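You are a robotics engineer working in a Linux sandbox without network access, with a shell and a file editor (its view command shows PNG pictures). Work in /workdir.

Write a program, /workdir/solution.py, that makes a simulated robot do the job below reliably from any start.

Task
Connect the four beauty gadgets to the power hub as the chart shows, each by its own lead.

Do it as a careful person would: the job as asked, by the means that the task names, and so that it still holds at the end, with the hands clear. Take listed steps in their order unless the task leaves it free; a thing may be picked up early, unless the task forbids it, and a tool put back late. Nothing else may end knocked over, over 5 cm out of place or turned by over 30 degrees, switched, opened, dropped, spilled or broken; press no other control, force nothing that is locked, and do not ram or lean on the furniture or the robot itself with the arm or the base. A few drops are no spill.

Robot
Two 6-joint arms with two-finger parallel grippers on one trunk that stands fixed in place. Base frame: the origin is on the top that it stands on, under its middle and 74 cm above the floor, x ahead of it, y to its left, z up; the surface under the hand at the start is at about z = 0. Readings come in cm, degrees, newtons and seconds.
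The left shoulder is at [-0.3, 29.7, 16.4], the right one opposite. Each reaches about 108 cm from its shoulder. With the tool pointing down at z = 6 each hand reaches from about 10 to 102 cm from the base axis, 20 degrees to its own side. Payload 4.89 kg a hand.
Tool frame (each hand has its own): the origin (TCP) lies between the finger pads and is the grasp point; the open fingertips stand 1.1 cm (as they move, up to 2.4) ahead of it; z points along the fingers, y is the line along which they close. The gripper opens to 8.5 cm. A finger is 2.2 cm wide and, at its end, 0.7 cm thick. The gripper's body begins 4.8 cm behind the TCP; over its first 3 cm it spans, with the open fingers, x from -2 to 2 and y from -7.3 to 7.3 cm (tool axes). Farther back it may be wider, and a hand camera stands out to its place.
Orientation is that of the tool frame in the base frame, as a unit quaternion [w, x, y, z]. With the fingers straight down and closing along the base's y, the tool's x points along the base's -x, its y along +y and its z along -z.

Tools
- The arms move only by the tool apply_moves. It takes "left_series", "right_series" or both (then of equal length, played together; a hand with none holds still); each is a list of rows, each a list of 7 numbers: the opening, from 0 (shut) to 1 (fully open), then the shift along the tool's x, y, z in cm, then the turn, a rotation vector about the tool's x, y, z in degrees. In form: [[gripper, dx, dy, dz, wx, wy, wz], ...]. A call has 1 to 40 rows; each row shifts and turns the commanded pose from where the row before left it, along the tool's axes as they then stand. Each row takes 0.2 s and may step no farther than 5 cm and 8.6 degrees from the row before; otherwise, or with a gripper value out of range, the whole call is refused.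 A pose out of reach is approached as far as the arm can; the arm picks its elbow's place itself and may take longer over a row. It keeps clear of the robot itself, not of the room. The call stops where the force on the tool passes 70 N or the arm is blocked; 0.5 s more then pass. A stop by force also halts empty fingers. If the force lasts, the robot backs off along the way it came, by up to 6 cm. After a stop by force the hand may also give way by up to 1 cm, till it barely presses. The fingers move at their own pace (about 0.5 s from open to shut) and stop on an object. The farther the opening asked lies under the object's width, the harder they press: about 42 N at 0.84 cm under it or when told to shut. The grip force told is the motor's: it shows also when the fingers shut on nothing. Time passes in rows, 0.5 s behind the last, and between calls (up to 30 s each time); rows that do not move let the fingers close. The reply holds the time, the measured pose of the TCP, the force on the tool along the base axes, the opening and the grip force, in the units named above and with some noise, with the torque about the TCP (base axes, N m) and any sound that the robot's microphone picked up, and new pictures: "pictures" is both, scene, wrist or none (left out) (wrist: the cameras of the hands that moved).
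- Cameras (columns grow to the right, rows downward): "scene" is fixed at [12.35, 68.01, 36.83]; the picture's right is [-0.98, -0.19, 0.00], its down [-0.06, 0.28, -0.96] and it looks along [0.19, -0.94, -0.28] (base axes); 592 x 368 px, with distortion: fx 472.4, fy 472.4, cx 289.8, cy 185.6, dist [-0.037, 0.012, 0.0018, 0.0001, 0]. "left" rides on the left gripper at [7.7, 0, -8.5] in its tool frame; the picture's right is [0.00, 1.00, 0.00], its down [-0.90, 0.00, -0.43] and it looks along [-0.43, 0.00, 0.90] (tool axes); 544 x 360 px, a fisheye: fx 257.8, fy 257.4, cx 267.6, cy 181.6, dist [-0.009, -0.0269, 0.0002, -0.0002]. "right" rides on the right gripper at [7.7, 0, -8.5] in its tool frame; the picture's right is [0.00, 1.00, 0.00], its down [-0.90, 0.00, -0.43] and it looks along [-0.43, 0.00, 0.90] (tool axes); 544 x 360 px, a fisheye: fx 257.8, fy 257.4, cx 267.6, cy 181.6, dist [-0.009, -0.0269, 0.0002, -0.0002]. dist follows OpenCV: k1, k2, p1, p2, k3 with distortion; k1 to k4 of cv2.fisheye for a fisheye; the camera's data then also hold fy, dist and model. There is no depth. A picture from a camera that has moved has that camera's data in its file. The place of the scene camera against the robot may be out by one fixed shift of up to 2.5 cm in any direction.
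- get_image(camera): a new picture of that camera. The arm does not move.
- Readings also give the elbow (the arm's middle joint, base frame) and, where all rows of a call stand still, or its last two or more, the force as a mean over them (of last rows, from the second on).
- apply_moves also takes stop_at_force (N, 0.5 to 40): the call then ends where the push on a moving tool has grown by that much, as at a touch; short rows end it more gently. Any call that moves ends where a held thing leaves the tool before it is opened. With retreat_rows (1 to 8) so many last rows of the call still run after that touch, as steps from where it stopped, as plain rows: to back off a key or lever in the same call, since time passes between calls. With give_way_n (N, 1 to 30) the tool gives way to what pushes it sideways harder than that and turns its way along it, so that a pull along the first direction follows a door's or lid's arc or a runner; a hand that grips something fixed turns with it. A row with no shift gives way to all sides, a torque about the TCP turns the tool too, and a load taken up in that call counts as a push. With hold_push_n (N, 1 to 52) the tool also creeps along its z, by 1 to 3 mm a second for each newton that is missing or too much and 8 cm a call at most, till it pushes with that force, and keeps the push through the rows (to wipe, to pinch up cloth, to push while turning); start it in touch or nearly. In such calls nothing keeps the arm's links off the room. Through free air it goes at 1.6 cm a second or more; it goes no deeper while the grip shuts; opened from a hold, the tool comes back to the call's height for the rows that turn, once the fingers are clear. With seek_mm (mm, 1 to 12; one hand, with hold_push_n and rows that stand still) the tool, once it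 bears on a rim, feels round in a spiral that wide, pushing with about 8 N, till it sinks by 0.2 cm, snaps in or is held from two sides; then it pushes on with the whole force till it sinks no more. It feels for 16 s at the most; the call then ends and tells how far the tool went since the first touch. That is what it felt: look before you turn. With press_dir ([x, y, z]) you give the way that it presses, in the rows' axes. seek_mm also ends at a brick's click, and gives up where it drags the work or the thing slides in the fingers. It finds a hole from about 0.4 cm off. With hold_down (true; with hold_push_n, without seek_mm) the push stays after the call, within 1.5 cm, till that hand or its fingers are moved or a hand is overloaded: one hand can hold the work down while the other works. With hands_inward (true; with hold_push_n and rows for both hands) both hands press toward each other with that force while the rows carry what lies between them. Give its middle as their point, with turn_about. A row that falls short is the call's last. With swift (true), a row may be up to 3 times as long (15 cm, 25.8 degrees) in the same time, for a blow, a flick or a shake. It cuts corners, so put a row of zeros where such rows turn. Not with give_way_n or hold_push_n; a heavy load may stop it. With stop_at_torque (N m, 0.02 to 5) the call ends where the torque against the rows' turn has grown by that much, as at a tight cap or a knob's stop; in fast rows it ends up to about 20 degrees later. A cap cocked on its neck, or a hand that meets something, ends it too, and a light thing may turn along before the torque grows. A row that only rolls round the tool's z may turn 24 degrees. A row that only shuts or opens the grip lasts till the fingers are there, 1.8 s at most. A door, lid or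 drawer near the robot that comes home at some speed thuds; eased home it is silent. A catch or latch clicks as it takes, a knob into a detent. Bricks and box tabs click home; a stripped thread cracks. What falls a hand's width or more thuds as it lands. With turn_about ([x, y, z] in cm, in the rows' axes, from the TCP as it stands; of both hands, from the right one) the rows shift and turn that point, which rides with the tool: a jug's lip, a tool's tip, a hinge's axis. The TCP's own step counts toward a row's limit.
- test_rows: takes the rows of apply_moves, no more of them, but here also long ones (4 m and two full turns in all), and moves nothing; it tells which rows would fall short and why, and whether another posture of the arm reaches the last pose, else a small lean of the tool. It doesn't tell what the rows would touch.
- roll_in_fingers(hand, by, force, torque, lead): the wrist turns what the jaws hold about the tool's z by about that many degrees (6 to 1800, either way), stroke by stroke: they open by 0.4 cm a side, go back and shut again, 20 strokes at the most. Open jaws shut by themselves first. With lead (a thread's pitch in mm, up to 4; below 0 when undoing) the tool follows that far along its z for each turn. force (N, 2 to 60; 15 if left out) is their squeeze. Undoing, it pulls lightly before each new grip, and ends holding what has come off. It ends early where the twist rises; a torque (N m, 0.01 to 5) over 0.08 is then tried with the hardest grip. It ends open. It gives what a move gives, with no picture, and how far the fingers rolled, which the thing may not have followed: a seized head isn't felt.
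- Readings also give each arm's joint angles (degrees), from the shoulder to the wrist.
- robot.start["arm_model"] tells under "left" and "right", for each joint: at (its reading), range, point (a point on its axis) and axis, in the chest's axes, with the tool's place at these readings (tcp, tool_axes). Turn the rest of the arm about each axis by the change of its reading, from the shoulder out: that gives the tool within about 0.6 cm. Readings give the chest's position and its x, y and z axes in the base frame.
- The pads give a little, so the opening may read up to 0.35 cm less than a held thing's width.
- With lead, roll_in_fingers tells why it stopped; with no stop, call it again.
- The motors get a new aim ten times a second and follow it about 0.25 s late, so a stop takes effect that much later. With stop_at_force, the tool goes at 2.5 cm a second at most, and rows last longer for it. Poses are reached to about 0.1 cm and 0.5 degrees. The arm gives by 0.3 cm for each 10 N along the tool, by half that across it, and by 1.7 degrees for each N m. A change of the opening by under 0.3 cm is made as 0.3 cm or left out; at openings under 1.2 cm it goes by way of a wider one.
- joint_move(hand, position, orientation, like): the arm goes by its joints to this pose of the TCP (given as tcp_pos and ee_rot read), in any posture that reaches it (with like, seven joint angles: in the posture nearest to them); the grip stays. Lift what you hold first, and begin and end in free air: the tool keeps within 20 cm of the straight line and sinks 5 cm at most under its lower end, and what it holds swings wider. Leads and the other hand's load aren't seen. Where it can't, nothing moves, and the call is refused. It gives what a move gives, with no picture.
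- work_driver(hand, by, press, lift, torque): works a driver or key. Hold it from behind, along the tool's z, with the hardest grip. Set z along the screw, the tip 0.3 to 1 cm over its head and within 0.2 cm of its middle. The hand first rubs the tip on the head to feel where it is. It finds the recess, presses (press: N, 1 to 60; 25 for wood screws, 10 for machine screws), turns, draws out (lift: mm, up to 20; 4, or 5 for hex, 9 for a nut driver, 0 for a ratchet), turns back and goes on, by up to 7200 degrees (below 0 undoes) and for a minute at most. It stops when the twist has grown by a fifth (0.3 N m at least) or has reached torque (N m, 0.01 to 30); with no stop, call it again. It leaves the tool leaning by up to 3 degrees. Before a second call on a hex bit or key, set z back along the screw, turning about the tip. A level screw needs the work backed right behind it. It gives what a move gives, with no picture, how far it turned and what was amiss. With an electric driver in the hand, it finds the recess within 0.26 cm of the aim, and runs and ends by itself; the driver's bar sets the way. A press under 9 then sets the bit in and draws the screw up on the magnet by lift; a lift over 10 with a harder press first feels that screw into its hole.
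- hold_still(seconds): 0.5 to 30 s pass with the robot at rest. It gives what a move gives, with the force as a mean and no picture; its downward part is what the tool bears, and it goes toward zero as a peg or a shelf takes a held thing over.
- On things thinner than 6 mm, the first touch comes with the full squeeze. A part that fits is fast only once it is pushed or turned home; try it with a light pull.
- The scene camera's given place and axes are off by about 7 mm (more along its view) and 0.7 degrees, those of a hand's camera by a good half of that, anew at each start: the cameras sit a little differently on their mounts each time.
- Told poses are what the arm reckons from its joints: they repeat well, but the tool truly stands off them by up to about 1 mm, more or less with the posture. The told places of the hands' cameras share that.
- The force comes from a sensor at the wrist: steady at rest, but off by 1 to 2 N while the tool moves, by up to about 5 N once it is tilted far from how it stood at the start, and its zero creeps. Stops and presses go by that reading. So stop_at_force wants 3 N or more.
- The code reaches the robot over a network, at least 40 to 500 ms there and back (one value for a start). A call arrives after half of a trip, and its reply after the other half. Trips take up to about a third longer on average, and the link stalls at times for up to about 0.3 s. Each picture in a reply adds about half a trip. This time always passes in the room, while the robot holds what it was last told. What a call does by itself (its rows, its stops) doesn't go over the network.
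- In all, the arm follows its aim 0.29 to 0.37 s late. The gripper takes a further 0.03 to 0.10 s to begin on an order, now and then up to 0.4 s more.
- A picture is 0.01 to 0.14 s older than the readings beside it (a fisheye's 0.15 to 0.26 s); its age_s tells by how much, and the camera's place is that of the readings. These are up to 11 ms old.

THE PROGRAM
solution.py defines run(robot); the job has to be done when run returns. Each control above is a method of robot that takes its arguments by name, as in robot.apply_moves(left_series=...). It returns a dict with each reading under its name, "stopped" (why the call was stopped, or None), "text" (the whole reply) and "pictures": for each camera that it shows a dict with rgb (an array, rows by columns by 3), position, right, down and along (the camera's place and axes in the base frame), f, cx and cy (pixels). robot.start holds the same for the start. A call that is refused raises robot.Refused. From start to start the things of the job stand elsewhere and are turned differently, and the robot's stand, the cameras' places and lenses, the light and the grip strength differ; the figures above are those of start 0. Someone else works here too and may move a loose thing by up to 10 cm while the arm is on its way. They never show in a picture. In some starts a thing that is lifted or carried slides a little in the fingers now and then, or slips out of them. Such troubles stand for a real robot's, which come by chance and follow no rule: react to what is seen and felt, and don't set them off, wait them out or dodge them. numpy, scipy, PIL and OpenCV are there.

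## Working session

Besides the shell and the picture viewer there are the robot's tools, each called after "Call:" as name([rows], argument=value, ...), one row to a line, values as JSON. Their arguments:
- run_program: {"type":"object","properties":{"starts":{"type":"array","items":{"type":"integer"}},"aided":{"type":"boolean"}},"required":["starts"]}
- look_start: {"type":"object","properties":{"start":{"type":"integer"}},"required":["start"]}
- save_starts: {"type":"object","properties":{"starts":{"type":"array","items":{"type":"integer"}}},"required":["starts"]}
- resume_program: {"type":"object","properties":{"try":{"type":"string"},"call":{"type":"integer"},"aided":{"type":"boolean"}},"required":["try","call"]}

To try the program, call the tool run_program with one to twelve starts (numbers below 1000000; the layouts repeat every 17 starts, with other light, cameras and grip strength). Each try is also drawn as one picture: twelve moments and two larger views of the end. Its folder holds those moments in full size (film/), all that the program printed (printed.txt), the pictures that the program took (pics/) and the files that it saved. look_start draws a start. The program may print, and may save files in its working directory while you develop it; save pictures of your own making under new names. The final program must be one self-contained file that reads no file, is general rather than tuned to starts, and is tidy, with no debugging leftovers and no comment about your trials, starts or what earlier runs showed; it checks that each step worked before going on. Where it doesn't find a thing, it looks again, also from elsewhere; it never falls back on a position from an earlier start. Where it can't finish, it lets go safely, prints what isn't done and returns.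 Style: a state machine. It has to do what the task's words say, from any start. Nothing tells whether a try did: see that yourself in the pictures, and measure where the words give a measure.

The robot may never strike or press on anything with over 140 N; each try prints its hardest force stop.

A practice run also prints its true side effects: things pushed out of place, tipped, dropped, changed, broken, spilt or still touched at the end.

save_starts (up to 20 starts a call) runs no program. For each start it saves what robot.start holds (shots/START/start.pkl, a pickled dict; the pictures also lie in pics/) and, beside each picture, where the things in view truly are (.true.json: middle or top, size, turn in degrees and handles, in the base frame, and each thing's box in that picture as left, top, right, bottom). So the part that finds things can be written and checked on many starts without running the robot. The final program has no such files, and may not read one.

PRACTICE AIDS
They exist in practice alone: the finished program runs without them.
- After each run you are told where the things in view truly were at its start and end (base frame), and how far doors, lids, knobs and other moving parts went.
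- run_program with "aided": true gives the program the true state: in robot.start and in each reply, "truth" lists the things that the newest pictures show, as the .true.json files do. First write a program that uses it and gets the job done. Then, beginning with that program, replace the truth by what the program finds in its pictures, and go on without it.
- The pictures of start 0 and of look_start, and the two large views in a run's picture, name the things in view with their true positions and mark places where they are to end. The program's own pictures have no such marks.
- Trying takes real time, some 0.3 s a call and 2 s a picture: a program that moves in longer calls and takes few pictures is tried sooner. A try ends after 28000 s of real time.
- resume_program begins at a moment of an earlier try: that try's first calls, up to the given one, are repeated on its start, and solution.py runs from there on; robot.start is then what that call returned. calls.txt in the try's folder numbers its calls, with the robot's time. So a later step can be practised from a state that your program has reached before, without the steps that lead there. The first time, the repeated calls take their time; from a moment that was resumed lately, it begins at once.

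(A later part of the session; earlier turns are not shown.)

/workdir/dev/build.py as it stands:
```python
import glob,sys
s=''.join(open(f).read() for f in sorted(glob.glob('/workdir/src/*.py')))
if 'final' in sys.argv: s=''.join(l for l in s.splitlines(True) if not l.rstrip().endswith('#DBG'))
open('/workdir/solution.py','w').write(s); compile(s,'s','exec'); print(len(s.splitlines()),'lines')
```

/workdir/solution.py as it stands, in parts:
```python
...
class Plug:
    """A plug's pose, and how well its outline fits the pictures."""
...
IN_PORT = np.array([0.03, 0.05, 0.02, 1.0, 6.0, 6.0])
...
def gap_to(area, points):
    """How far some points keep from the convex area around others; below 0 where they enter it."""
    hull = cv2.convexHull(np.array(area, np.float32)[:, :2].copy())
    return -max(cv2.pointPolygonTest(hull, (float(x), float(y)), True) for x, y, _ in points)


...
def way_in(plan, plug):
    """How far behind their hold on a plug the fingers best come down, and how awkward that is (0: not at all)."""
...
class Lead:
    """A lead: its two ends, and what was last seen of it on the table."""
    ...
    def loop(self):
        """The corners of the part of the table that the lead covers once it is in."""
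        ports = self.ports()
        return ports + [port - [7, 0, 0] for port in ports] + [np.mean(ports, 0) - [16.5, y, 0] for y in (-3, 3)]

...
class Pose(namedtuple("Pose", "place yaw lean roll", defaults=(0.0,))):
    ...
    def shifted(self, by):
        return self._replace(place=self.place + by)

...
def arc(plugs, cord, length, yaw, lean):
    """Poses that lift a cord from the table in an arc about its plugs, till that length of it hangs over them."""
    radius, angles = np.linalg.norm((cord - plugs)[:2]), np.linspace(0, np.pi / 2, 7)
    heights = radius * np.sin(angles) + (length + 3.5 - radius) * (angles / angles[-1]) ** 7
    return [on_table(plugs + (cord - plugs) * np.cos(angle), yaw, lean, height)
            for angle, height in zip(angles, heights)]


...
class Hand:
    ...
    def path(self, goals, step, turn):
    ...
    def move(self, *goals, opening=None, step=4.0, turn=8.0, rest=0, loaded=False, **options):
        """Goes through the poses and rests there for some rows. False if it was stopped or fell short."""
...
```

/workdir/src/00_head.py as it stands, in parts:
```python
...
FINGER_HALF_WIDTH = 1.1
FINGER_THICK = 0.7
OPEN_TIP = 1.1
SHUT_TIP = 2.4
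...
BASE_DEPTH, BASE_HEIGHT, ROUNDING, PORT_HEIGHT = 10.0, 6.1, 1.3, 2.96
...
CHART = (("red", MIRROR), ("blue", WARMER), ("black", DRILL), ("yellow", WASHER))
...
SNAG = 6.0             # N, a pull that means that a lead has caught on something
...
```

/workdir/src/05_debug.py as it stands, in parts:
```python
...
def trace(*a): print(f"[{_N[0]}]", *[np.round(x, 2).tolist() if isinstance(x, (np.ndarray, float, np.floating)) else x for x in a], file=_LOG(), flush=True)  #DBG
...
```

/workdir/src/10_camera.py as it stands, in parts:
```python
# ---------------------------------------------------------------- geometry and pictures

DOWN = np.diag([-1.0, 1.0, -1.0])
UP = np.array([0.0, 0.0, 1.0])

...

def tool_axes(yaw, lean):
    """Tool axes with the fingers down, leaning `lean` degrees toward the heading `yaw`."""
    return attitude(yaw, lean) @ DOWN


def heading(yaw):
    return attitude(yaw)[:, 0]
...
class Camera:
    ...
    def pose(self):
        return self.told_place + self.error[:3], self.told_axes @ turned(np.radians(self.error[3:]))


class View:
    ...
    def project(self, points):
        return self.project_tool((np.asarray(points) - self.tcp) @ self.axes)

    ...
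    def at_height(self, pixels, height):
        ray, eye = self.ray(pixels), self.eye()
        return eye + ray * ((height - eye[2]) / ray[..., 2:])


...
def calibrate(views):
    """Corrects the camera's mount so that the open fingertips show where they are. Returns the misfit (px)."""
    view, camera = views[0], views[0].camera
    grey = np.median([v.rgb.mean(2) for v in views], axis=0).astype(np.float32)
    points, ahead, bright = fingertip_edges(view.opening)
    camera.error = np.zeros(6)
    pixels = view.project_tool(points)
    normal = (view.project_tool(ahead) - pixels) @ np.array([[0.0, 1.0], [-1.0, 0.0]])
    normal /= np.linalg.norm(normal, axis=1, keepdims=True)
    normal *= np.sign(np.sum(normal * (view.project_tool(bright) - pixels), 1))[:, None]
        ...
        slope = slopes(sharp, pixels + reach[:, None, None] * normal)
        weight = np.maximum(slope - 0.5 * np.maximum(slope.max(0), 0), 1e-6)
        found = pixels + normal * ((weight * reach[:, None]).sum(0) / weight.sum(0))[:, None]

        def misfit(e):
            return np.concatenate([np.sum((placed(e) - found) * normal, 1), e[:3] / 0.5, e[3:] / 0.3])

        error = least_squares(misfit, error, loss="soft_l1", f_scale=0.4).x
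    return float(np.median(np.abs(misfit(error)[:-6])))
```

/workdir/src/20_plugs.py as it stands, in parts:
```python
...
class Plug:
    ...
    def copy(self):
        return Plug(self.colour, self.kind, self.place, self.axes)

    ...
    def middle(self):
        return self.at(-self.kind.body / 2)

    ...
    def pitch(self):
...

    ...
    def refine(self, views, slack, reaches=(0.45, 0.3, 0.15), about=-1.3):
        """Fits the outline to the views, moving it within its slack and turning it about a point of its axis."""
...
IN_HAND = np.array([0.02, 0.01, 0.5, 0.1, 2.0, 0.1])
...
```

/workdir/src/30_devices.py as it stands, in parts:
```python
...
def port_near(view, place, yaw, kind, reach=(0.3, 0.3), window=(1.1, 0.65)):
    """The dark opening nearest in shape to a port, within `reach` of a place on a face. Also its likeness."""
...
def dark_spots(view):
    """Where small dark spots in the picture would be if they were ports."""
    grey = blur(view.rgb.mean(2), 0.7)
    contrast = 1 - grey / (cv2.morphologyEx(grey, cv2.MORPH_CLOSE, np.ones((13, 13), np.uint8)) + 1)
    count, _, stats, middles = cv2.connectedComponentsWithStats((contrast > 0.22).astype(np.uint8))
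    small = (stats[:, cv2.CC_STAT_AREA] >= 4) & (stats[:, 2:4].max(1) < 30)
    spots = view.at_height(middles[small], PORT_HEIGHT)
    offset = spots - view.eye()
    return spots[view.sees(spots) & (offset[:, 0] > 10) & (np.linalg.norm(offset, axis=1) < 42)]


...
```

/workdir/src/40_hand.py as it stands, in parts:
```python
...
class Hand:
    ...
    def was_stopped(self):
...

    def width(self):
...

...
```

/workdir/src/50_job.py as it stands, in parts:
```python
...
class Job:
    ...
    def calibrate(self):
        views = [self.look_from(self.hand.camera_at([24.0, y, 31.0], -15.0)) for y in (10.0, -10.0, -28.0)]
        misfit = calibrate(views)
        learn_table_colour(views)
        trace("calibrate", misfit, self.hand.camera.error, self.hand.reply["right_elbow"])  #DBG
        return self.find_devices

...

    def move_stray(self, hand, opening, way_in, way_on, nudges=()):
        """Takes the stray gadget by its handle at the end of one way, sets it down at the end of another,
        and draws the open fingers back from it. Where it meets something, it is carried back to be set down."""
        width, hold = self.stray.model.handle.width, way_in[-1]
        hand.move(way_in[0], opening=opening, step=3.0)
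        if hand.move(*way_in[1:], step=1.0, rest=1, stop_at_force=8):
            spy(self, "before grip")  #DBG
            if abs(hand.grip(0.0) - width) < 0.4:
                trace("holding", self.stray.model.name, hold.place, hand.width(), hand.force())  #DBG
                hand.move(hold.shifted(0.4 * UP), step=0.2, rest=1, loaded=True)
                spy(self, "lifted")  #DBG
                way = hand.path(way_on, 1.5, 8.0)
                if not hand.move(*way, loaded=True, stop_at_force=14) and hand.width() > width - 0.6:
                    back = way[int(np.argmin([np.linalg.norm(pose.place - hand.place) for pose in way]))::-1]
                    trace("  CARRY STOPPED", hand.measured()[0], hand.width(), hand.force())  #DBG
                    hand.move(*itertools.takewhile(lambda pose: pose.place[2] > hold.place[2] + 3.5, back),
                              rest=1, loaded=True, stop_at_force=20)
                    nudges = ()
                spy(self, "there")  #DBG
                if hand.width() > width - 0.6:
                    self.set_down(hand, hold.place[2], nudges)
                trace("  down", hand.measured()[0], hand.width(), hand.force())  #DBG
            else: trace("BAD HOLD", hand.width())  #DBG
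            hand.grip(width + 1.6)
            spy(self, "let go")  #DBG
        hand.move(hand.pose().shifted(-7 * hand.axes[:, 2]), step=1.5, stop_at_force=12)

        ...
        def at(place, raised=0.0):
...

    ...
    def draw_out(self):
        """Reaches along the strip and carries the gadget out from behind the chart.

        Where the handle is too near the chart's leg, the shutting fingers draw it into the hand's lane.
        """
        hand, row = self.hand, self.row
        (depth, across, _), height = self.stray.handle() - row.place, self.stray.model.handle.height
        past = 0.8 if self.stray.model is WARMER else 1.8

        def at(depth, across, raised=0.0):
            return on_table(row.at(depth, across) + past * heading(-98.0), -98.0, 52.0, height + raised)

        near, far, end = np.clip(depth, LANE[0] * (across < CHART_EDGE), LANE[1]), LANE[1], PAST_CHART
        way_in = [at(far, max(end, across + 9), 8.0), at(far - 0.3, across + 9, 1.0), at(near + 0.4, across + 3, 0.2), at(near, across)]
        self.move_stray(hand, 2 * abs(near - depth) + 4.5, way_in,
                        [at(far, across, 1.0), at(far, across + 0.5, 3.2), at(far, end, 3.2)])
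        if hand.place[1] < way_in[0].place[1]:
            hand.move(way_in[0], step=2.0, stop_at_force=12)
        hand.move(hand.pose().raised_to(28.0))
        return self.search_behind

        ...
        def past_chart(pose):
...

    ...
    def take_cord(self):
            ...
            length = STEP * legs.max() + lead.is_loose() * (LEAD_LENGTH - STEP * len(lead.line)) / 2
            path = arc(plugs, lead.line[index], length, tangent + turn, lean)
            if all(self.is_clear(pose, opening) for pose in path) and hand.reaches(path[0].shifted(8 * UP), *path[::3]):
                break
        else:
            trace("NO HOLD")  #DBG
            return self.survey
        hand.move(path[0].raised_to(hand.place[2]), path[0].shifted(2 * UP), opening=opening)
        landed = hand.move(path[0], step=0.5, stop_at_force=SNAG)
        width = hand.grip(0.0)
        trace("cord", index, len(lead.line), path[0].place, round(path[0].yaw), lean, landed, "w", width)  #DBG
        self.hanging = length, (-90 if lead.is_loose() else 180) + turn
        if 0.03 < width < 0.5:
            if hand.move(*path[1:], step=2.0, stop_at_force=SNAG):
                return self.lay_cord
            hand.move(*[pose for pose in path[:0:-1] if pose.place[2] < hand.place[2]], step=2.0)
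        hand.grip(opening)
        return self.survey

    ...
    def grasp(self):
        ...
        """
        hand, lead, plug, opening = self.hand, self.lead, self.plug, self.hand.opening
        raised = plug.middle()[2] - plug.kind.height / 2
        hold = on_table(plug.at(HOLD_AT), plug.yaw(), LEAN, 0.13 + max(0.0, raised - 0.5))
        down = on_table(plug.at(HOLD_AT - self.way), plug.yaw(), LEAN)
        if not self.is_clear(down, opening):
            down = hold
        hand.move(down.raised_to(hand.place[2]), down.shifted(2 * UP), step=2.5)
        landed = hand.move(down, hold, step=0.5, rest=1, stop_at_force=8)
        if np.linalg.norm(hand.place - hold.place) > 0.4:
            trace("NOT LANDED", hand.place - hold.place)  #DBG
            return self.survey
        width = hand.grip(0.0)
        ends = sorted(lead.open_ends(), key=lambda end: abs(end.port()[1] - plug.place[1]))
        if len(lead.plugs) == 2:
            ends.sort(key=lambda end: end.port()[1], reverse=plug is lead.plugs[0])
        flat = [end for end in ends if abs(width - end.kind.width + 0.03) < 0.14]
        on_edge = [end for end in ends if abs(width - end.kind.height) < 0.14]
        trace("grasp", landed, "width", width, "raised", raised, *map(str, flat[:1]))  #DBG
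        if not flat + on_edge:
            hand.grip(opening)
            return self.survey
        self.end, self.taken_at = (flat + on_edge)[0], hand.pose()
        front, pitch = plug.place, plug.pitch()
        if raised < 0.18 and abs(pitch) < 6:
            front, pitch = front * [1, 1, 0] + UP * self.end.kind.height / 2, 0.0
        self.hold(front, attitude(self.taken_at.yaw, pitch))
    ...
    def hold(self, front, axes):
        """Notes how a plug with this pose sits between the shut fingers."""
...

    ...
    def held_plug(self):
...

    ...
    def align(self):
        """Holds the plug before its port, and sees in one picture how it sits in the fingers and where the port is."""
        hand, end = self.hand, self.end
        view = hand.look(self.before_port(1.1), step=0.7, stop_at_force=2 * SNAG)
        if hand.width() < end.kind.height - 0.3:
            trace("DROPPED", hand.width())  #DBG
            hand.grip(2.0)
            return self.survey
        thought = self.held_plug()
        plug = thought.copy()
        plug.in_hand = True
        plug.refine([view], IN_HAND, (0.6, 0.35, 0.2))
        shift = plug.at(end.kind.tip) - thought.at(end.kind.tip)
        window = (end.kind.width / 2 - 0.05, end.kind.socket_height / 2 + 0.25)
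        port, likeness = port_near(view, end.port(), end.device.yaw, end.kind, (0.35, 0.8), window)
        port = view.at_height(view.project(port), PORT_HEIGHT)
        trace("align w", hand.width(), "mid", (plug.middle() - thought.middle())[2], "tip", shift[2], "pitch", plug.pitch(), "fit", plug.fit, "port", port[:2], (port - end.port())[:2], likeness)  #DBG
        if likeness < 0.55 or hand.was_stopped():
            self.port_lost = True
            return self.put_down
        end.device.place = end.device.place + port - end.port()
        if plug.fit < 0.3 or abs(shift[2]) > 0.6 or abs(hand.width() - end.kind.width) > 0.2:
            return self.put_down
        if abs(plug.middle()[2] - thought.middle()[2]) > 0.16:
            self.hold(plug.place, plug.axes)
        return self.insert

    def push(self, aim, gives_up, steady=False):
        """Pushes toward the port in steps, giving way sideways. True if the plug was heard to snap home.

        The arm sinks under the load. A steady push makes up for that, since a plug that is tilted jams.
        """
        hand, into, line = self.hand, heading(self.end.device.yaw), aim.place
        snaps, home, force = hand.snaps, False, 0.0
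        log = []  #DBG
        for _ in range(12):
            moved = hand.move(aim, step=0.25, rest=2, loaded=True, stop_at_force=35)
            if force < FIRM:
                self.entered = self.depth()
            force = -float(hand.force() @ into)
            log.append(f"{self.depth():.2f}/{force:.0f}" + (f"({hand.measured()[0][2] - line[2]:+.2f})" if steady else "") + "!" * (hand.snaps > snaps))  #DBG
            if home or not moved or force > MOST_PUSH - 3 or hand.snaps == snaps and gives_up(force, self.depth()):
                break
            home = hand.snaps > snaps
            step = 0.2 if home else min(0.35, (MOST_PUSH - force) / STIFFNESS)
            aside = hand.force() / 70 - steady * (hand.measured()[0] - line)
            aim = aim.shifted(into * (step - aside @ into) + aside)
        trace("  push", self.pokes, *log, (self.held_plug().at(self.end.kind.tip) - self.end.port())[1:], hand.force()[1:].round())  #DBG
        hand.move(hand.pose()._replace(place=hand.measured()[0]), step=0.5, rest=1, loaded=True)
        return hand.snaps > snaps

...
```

```bash
cd /workdir && cat runs/02[0134]_*/log.txt runs/019*/log.txt | grep -c "align w"; for d in runs/019* runs/02[0134]_*; do awk -v d=$(basename $d) '/align w/{l=$NF; m=$6; if(l<0.85 || m>0.25 || m<-0.25){print d, $0; getline; print "      ->", $0}}' $d/log.txt; done | sed 's/, /,/g; s/\[[0-9]*\] //; s/_start/ /' | cut -c1-125 | paste - - | sed 's/\t */ /' | cut -c1-190
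```

```text
229
019 12 align w 1.16 mid 0.03 tip 0.06 pitch 0.62 fit 0.36 port [42.32,5.16] [-0.2,-0.04] 0.75 ->   push 0 0.39/2 0.61/7 0.82/10 1.13/12! 1.26/13! [-0.05,0.01] [-1.0,-0.0]
019 2 align w 1.12 mid 0.02 tip 0.01 pitch -0.23 fit 0.88 port [39.4,4.51] [-0.75,0.07] 0.68 ->   push 0 0.21/7 0.53/7 0.87/8 1.26/8 1.55/8 1.95/8 2.30/8 2.65/8 2.91/9 3.31/9 3.35/19 3.46/25
019 2 align w 1.12 mid -0.2 tip -0.19 pitch 0.52 fit 0.61 port [39.61,4.47] [0.2,-0.04] 0.0 -> PUT DOWN [27.15,-2.0,2.92] on edge False
019 2 align w 1.12 mid -0.04 tip -0.05 pitch -0.35 fit 0.93 port [42.46,5.29] [0.83,0.58] 0.43 -> PUT DOWN [27.15,-1.0,2.92] on edge False
019 4 align w 1.11 mid 0.9 tip 0.88 pitch -0.58 fit 0.05 port [42.6,5.19] [0.22,0.04] 0.69 -> PUT DOWN [34.8,5.0,2.92] on edge False
019 4 align w 1.89 mid 0.83 tip 0.52 pitch -7.99 fit 0.54 port [42.97,-6.84] [0.36,-0.08] 0.69 -> call 4 (left hand): force changed by as much as was asked; the commanded po ["left joints al
019 4 align w 1.81 mid 0.05 tip 0.21 pitch 4.49 fit 0.94 port [43.34,-6.64] [0.36,0.19] 0.63 -> call 4 (left hand): force changed by as much as was asked; the commanded po ["left joints allo
019 4 align w 1.81 mid 0.02 tip 0.26 pitch 5.41 fit 0.97 port [43.39,-7.13] [0.05,-0.49] 0.0 -> PUT DOWN [29.8,-12.0,2.92] on edge False
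021 35 align w 1.8 mid 0.95 tip 0.69 pitch -7.1 fit 0.76 port [43.36,-16.77] [0.74,-0.07] 0.0 -> PUT DOWN [29.73,-22.0,2.92] on edge False
021 43 align w 1.8 mid 0.07 tip 0.35 pitch 7.2 fit 0.97 port [42.94,-6.7] [0.38,-0.07] 0.59 ->   push 0 -0.40/24 [0.03,-0.16] [4.0,3.0]
021 43 align w 1.8 mid 0.02 tip 0.18 pitch 4.4 fit 0.96 port [43.28,-7.0] [0.34,-0.31] 0.0 -> PUT DOWN [29.67,-12.0,2.92] on edge False
023 38 align w 1.8 mid 1.18 tip 1.1 pitch -2.41 fit 0.82 port [41.59,-6.52] [-1.26,0.23] 0.0 -> PUT DOWN [29.92,-12.0,2.92] on edge False
023 53 align w 1.16 mid 0.06 tip 0.04 pitch -0.51 fit 0.93 port [42.62,15.76] [0.09,0.11] 0.68 ->   push 0 0.20/7 0.40/12 0.57/16 1.04/14! 1.05/17! [0.03,0.01] [0.0,1.0]
023 53 align w 1.16 mid -0.11 tip -0.08 pitch 0.71 fit 0.88 port [42.63,-3.16] [0.03,0.13] 0.72 ->   push 0 0.23/6 0.54/7 0.74/11 1.11/10! 1.12/16! [0.05,0.02] [-0.0,1.0]
023 53 align w 1.13 mid 0.03 tip 0.01 pitch -0.36 fit 0.91 port [42.54,5.14] [0.05,0.13] 0.62 ->   push 0 0.16/8 0.47/8 0.70/12 0.98/13! 1.05/16! [-0.21,0.03] [-1.0,3.0]
024 36 align w 1.16 mid -0.03 tip -0.03 pitch 0.12 fit 0.76 port [41.33,6.32] [-0.55,-0.15] 0.0 -> PUT DOWN [32.45,6.0,2.92] on edge False
024 36 align w 1.12 mid 0.05 tip 0.04 pitch 0.14 fit 0.84 port [43.67,6.28] [0.16,0.4] 0.83 -> call 3 (left hand): force changed by as much as was asked; the commanded po ["left joints allow
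024 36 align w 1.12 mid -0.75 tip -0.74 pitch 0.34 fit 0.74 port [43.64,6.21] [-0.03,-0.06] 0.92 -> PUT DOWN [32.45,6.0,2.92] on edge False
024 36 align w 1.12 mid -0.4 tip -0.37 pitch 0.56 fit 0.85 port [44.95,6.92] [1.34,0.73] 0.0 -> PUT DOWN [32.45,6.0,2.92] on edge False
024 46 align w 1.4 mid 0.66 tip 0.58 pitch -2.33 fit 0.74 port [42.14,-22.61] [0.07,0.06] 0.95 ->   push 0 -0.18/18 -0.14/24 [-0.11,-0.06] [2.0,3.0]
024 63 align w 1.8 mid 0.36 tip 0.42 pitch 1.43 fit 0.84 port [43.06,-6.78] [0.48,-0.13] 0.59 ->   push 0 -0.30/26 [0.07,0.07] [7.0,7.0]
024 63 align w 1.8 mid 0.02 tip 0.12 pitch 3.33 fit 0.91 port [43.29,-6.86] [0.23,-0.08] 0.0 -> PUT DOWN [29.86,-12.0,2.92] on edge False
024 63 align w 1.39 mid 0.02 tip -0.04 pitch -2.04 fit 0.89 port [41.75,-21.75] [0.09,0.64] 0.53 -> PUT DOWN [32.36,-23.0,2.92] on edge False
024 63 align w 1.39 mid 0.01 tip -0.05 pitch -1.88 fit 0.96 port [41.88,-21.76] [0.25,0.64] 0.66 ->   push 0 0.27/7 0.53/10 0.53/17 0.55/27 0.63/34 0.98/33 [0.16,0.1] [-7.0,2.0]
024 63 align w 1.39 mid -0.03 tip -0.12 pitch -2.71 fit 0.89 port [42.43,-22.1] [0.54,-0.34] 0.66 ->   push 0 0.18/7 0.44/10 0.45/17 0.47/24 0.47/32 0.71/34! 0.97/33! [-0.21,0.11] [-11.0,0.0
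```

```bash
cd /workdir && python3 - <<'EOF'
p='src/50_job.py'
s=open(p).read()
old=s[s.index("        thought = self.held_plug()\n        plug = thought.copy()"):s.index("    def push(self")]
new='''        thought = self.held_plug()
        plug = thought.copy()
        plug.in_hand = True
        plug.refine([view], IN_HAND, (0.6, 0.35, 0.2))
        askew = abs(plug.at(end.kind.tip)[2] - thought.at(end.kind.tip)[2])
        window = (end.kind.width / 2 - 0.05, end.kind.socket_height / 2 + 0.25)
        port, likeness = port_near(view, end.port(), end.device.yaw, end.kind, (0.35, 0.8), window)
        off = view.at_height(view.project(port), PORT_HEIGHT) - end.port()
        trace("align w", hand.width(), "mid", (plug.middle() - thought.middle())[2], "tip", askew, "pitch", plug.pitch(), "fit", plug.fit, "port", (end.port() + off)[:2], off[:2], likeness)  #DBG
        if plug.fit < 0.3 or askew > 0.26 + 0.04 * self.lead.tries or abs(hand.width() - end.kind.width) > 0.2:
            return self.put_down
        if hand.was_stopped() or likeness < (0.55 if np.linalg.norm(off) < 0.3 else 0.8):
            self.port_lost = True
            return self.put_down
        end.device.place = end.device.place + off
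        if abs(plug.middle()[2] - thought.middle()[2]) > 0.16:
            self.hold(plug.place, plug.axes)
        return self.insert

'''
s=s.replace(old,new)
open(p,'w').write(s)
EOF
cat src/25_cords.py
```

```text
# ---------------------------------------------------------------- following cords

STEP = 0.2


def resampled(line):
    """A line of points, smoothed and evenly spaced."""
    line = ndimage.gaussian_filter1d(line, 2.5, axis=0, mode="nearest")
    run = np.append(0, np.cumsum(np.linalg.norm(np.diff(line, axis=0), axis=1)))
    return np.column_stack([np.interp(np.arange(0, run[-1] + 1e-6, STEP), run, column) for column in line.T])


def follow_cord(plan, colour, plugs):
    """The middle line of a lead from plug to plug, as far as the map shows it; None if it shows none."""
    own = blur(plan.masks[colour], 1.2)[::2, ::2]
    points = plan.points[::2, ::2]
    away = ndimage.distance_transform_edt(own < 0.3) * STEP
    near = (away < 1.0) | (away < 3.0) & (blur(plan.leads, 2.0)[::2, ::2] > 0.15)
    weight = own.copy()
    for plug in plugs:
        apart = np.linalg.norm((points - plug.at(-2.5))[..., :2], axis=-1)
        near, weight = near | (apart < 2.5), weight + 20 * (apart < 0.5)
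    labels, count = ndimage.label(near)
    if not count:
        return None
    cells = labels == 1 + np.argmax(ndimage.sum(weight, labels, np.arange(1, count + 1)))
    number = np.cumsum(cells).reshape(cells.shape) - 1
    cost = 1 / (0.04 + own + 0.15 * plan.leads[::2, ::2])
    graph = sparse.csr_matrix((cells.sum(),) * 2)
    for i, j in ((0, 1), (1, 0), (1, 1), (1, -1)):
        rows, columns = np.nonzero(cells & ndimage.shift(cells, (-i, -j), order=0))
        lengths = np.hypot(i, j) * (cost[rows, columns] + cost[rows + i, columns + j])
        graph += sparse.csr_matrix((lengths, (number[rows, columns], number[rows + i, columns + j])), graph.shape)
    places, sure = points[cells], own[cells] > 0.5

    def spread(start):
        return csgraph.dijkstra(graph, directed=False, indices=start, return_predecessors=True)

    apart = [np.linalg.norm((places - plug.at(-0.5))[:, :2], axis=1) for plug in plugs[:2]]
    ends = [int(np.argmin(gaps)) for gaps in apart if gaps.min() < 0.5]
    while len(ends) < 2:
        ends.append(int(np.argmax(spread(ends[0] if ends else int(np.argmax(sure)))[0] * sure)))
    far, before = spread(ends)
    halves = []
    for end, earlier in zip(ends, before):
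        halves.append([int(np.argmax(far.min(0) * sure))])
        while halves[-1][-1] != end:
            halves[-1].append(earlier[halves[-1][-1]])
    return resampled(places[halves[0][::-1] + halves[1]])


def gap_to(area, points):
    """How far some points keep from the convex area around others; below 0 where they enter it."""
    hull = cv2.convexHull(np.array(area, np.float32)[:, :2].copy())
    return -max(cv2.pointPolygonTest(hull, (float(x), float(y)), True) for x, y, _ in points)


def clutter(plan, colour, place, yaw, width):
    """How much cord lies where the open fingers would stand around a thing of this width (0 to 1)."""
    xs, ys = grid(np.arange(-1.3, 1.31, CELL), np.linspace(-1, 1, 41) * (width / 2 + SIDE_GAP + 0.85))
    points = place + np.stack([xs, ys, 0 * xs], -1) @ attitude(yaw).T
    own = plan.at(plan.masks[colour], points)
    foreign = plan.at(plan.leads, points) - own
    return float(np.mean(foreign * (np.abs(ys) > width / 2 - 0.2) + own * (np.abs(ys) > width / 2 + 0.4)))


def way_in(plan, plug):
    """How far behind their hold on a plug the fingers best come down, and how awkward that is (0: not at all)."""
    def trouble(shift):
        covered = clutter(plan, plug.colour, plug.at(HOLD_AT - shift), plug.yaw(), plug.kind.width)
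        return 0.3 * shift + (covered > CLEAR) * (3 + 30 * covered)

    shift = min(np.arange(0, 6.1, 0.5), key=trouble)
    return float(shift), trouble(shift)


class End:
    """One end of a connection: a device's port and the lead that belongs in it."""

    def __init__(self, colour, device, number):
        self.colour, self.device, self.number = colour, device, number
        self.kind = device.model.ports[number][1]
        self.taken = self.home = False

    def port(self):
        return self.device.port(self.number)

    def plug(self):
        """The plug as it sits when it is home."""
        return Plug(self.colour, self.kind, self.port(), attitude(self.device.yaw))

    def __str__(self):
        port = f"port {self.number + 1} of the " if self.device.model is HUB else "the "
        return f"the {self.colour} lead in {port}{self.device.model.name}"


class Lead:
    """A lead: its two ends, and what was last seen of it on the table."""

    def __init__(self, colour, hub, number, gadget):
        self.colour, self.ends = colour, [End(colour, hub, number), End(colour, gadget, 0)]
        self.plugs, self.line = [], None
        self.moves = self.tries = 0

    def open_ends(self):
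        return [end for end in self.ends if not end.taken]

    def is_loose(self):
        return len(self.open_ends()) == 2

    def ports(self):
        """The places of those of its ports that were found, the left one first."""
        return sorted((end.port() for end in self.ends if end.device.is_found()), key=lambda port: -port[1])

    def loop(self):
        """The corners of the part of the table that the lead covers once it is in."""
        ports = self.ports()
        return ports + [port - [7, 0, 0] for port in ports] + [np.mean(ports, 0) - [16.5, y, 0] for y in (-3, 3)]

    def plugs_on(self, plan):
        """The lead's plugs that lie on the table, the surest first."""
        seated = np.array([end.plug().at(along) for end in self.ends if end.taken for along in (0, -1, -2, -3)])

        def is_seated(plug):
            places = plug.view.at_height(plug.view.project(seated), 0.5)
            return np.linalg.norm(places - plug.middle(), axis=1).min() < 1.3

        plugs = plugs_in(plan, self.colour, {end.kind for end in self.open_ends()})
        plugs = [plug for plug in plugs if plug.sureness > 0.15 and (self.is_loose() or not is_seated(plug))]
        return sorted(plugs, key=lambda plug: -plug.sureness)[:len(self.open_ends())]

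    def find(self, plan):
        """Finds the free plugs and the cord: anticlockwise if it is loose, else from its free end."""
        self.plugs = sorted(self.plugs_on(plan), key=lambda plug: -plug.place[1])
        line = self.line = follow_cord(plan, self.colour, self.plugs)
        if line is None:
            return
        if self.is_loose():
            backward = cv2.contourArea(line[:, :2].astype(np.float32), True) < 0
        else:
            port = next(end.port() for end in self.ends if end.taken)
            backward = not self.plugs and np.diff(np.linalg.norm(line[[0, -1]] - port, axis=1))[0] > 0
        self.line = line[::-1] if backward else line

    def is_found(self):
        if self.is_loose():
            return self.line is not None and len(self.line) * STEP > 0.88 * LEAD_LENGTH
        return bool(self.plugs)

    def handle(self):
        """The point of the line to move the lead by: its middle, or close behind the one free plug."""
        return len(self.line) // 2 if self.is_loose() else min(round(8 / STEP), len(self.line) - 1)

    def holds(self, plan, aside):
        """Points of the line with room for the fingers, with the cord's heading there.

        Those come first that lie `aside` cm from the handle.
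        """
        indices = sorted(range(30, len(self.line) - 30, 3),
                         key=lambda index: abs(abs(index - self.handle()) * STEP - aside))
        for index in indices[:40 if self.is_loose() else 14]:
            tangent = yaw_of(self.line[index + 4] - self.line[index - 4])
            if clutter(plan, self.colour, self.line[index], tangent, CORD_ROOM) < CLEAR:
                yield index, tangent
```

```bash
cd /workdir && python3 dev/build.py final && awk 'length>120{print FILENAME":"FNR": "$0}' solution.py; python3 -m pyflakes solution.py 2>&1 | head; python3 - <<'EOF'
import ast,re,collections
src=open('/workdir/solution.py').read()
t=ast.parse(src)
words=collections.Counter(re.findall(r'[A-Za-z_][A-Za-z_0-9]*',src))
for n in ast.walk(t):
    if isinstance(n,(ast.FunctionDef,ast.ClassDef)) and words[n.name]<2: print('unused def',n.name)
for n in t.body:
    if isinstance(n,ast.Assign):
        for x in ast.walk(n.targets[0]):
            if isinstance(x,ast.Name) and words[x.id]<2: print('unused const',x.id)
for f in ast.walk(t):
    if isinstance(f,ast.FunctionDef):
        st={x.id for x in ast.walk(f) if isinstance(x,ast.Name) and isinstance(x.ctx,ast.Store)}|{a.arg for a in f.args.args}
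        ld={x.id for x in ast.walk(f) if isinstance(x,ast.Name) and isinstance(x.ctx,ast.Load)}
        if st-ld-{'_','self'}: print('unused local',f.name,st-ld-{'_','self'})
at=collections.Counter((x.attr,type(x.ctx).__name__) for x in ast.walk(t) if isinstance(x,ast.Attribute))
print('attrs never read',[a for (a,c) in at if c=='Store' and (a,'Load') not in at])
EOF
```

```text
1653 lines
solution.py:1023:         self.leads = [Lead(colour, self.hub, number, self.devices[gadget]) for number, (colour, gadget) in enumerate(CHART)]
solution.py:1259:         way_in = [at(far, max(end, across + 9), 8.0), at(far - 0.3, across + 9, 1.0), at(near + 0.4, across + 3, 0.2), at(near, across)]
solution.py:1278:             out, before, hover = past_chart(hold.shifted(4 * UP)), home.shifted([-11.5, 0, 4]), home.shifted([-0.2, 0, 3])
solution.py:1409:         return 2 * cost + sum(100.0 if other is self.lead else 6.0 for other in others if gap_to(other.loop(), shape) < 3.0)
solution.py:1415:             path = [pose.shifted(0.5 * UP) for pose in arc(place, place - [0.83 * length, 0, 0], length, yaw, lean)[::-1]]
solution.py:1503:             hand.move(hand.pose().shifted([-2.5, 0, 0]), hand.pose().shifted([-4, 0, 2]), step=1.5, stop_at_force=2 * SNAG)
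solution.py:1603:         plug = max((Plug(end.colour, kind, tip - axes[:, 0] * kind.tip, axes).refine([view], IN_PORT, about=0.6 * kind.tip)
python3.13: No module named pyflakes
unused def __str__
unused const FINGER_THICK
unused local dark_spots {'count'}
unused local calibrate {'misfit'}
unused local take_cord {'landed'}
unused local grasp {'landed'}
attrs never read []
```

```bash
cd /workdir && grep -n "tool_axes\|FINGER_THICK" src/*.py | cut -c1-120; python3 - <<'EOF'
def sub(p,*pairs):
    s=open(p).read()
    for a,b in pairs:
        assert s.count(a)==1,(p,a,s.count(a))
        s=s.replace(a,b)
    open(p,'w').write(s)
sub('src/00_head.py',("FINGER_THICK = 0.7\n",""))
sub('src/10_camera.py',('''def tool_axes(yaw, lean):
    """Tool axes with the fingers down, leaning `lean` degrees toward the heading `yaw`."""
    return attitude(yaw, lean) @ DOWN


''',''),
 ("show where they are. Returns the misfit (px).","show where they are."),
 ("    return float(np.median(np.abs(misfit(error)[:-6])))\n","    camera.error = error\n"),
 ("# ---------------------------------------------------------------- geometry and pictures\n","\n\n# ---------------------------------------------------------------- geometry and pictures\n"))
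sub('src/30_devices.py',("    count, _, stats, middles = cv2.connectedComponentsWithStats((contrast > 0.22).astype(np.uint8))","    stats, middles = cv2.connectedComponentsWithStats((contrast > 0.22).astype(np.uint8))[2:]"))
sub('src/50_job.py',
 ("        self.leads = [Lead(colour, self.hub, number, self.devices[gadget]) for number, (colour, gadget) in enumerate(CHART)]\n",
  "        self.leads = [Lead(colour, self.hub, number, self.devices[gadget])\n                      for number, (colour, gadget) in enumerate(CHART)]\n"),
 ("        misfit = calibrate(views)\n","        calibrate(views)\n"),
 ('trace("calibrate", misfit, ','trace("calibrate", '),
 ("        way_in = [at(far, max(end, across + 9), 8.0), at(far - 0.3, across + 9, 1.0), at(near + 0.4, across + 3, 0.2), at(near, across)]\n        self.move_stray(hand, 2 * abs(near - depth) + 4.5, way_in,\n",
  "        way_to = [at(far, max(end, across + 9), 8.0), at(far - 0.3, across + 9, 1.0),\n                  at(near + 0.4, across + 3, 0.2), at(near, across)]\n        self.move_stray(hand, 2 * abs(near - depth) + 4.5, way_to,\n"),
 ("        if hand.place[1] < way_in[0].place[1]:\n            hand.move(way_in[0], step=2.0, stop_at_force=12)","        if hand.place[1] < way_to[0].place[1]:\n            hand.move(way_to[0], step=2.0, stop_at_force=12)"),
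 ("def move_stray(self, hand, opening, way_in, way_on, nudges=()):","def move_stray(self, hand, opening, way_to, way_on, nudges=()):"),
 ("handle.width, way_in[-1]\n        hand.move(way_in[0], opening=opening, step=3.0)\n        if hand.move(*way_in[1:],","handle.width, way_to[-1]\n        hand.move(way_to[0], opening=opening, step=3.0)\n        if hand.move(*way_to[1:],"),
 ("            out, before, hover = past_chart(hold.shifted(4 * UP)), home.shifted([-11.5, 0, 4]), home.shifted([-0.2, 0, 3])\n",
  "            out = past_chart(hold.shifted(4 * UP))\n            before, hover = home.shifted([-11.5, 0, 4]), home.shifted([-0.15, 0, 3])\n"),
 ("        return 2 * cost + sum(100.0 if other is self.lead else 6.0 for other in others if gap_to(other.loop(), shape) < 3.0)\n",
  "        hindered = [other for other in others if gap_to(other.loop(), shape) < 3.0]\n        return 2 * cost + sum(100.0 if other is self.lead else 6.0 for other in hindered)\n"),
 ("            path = [pose.shifted(0.5 * UP) for pose in arc(place, place - [0.83 * length, 0, 0], length, yaw, lean)[::-1]]\n",
  "            path = arc(place, place - [0.83 * length, 0, 0], length, yaw, lean)\n            path = [pose.shifted(0.5 * UP) for pose in reversed(path)]\n"),
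 ("            hand.move(hand.pose().shifted([-2.5, 0, 0]), hand.pose().shifted([-4, 0, 2]), step=1.5, stop_at_force=2 * SNAG)\n",
  "            now = hand.pose()\n            hand.move(now.shifted([-2.5, 0, 0]), now.shifted([-4, 0, 2]), step=1.5, stop_at_force=2 * SNAG)\n"),
 ("""        plug = max((Plug(end.colour, kind, tip - axes[:, 0] * kind.tip, axes).refine([view], IN_PORT, about=0.6 * kind.tip)
                    for axes in (attitude(yaw, droop) for droop in (0, 7, 14))), key=lambda plug: plug.fit)
""","""        guesses = [Plug(end.colour, kind, tip - axes[:, 0] * kind.tip, axes)
                   for axes in (attitude(yaw, droop) for droop in (0, 7, 14))]
        plug = max((plug.refine([view], IN_PORT, about=0.6 * kind.tip) for plug in guesses), key=lambda plug: plug.fit)
"""),
 ("        landed = hand.move(path[0], step=0.5, stop_at_force=SNAG)\n","        hand.move(path[0], step=0.5, stop_at_force=SNAG)\n"),
 ('round(path[0].yaw), lean, landed, "w"','round(path[0].yaw), lean, "w"'),
 ("        landed = hand.move(down, hold, step=0.5, rest=1, stop_at_force=8)\n","        hand.move(down, hold, step=0.5, rest=1, stop_at_force=8)\n"),
 ('trace("grasp", landed, "width"','trace("grasp", "-", "width"'),
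 ('''        """Reaches along the strip and carries the gadget out from behind the chart.

        Where the handle is too near the chart's leg, the shutting fingers draw it into the hand's lane.
        """''','''        """The left hand reaches along the strip, within its lane, and carries the gadget out from behind the chart."""'''),
)
EOF
python3 dev/build.py final && awk 'length>120{print FILENAME":"FNR": "$0}' solution.py; python3 dev/build.py
```

```text
src/00_head.py:14:FINGER_THICK = 0.7
src/10_camera.py:12:def tool_axes(yaw, lean):
src/40_hand.py:163:        return pose_of(shift + axes @ model["tcp"], axes @ np.array(model["tool_axes"]).T)
1653 lines
1709 lines
```

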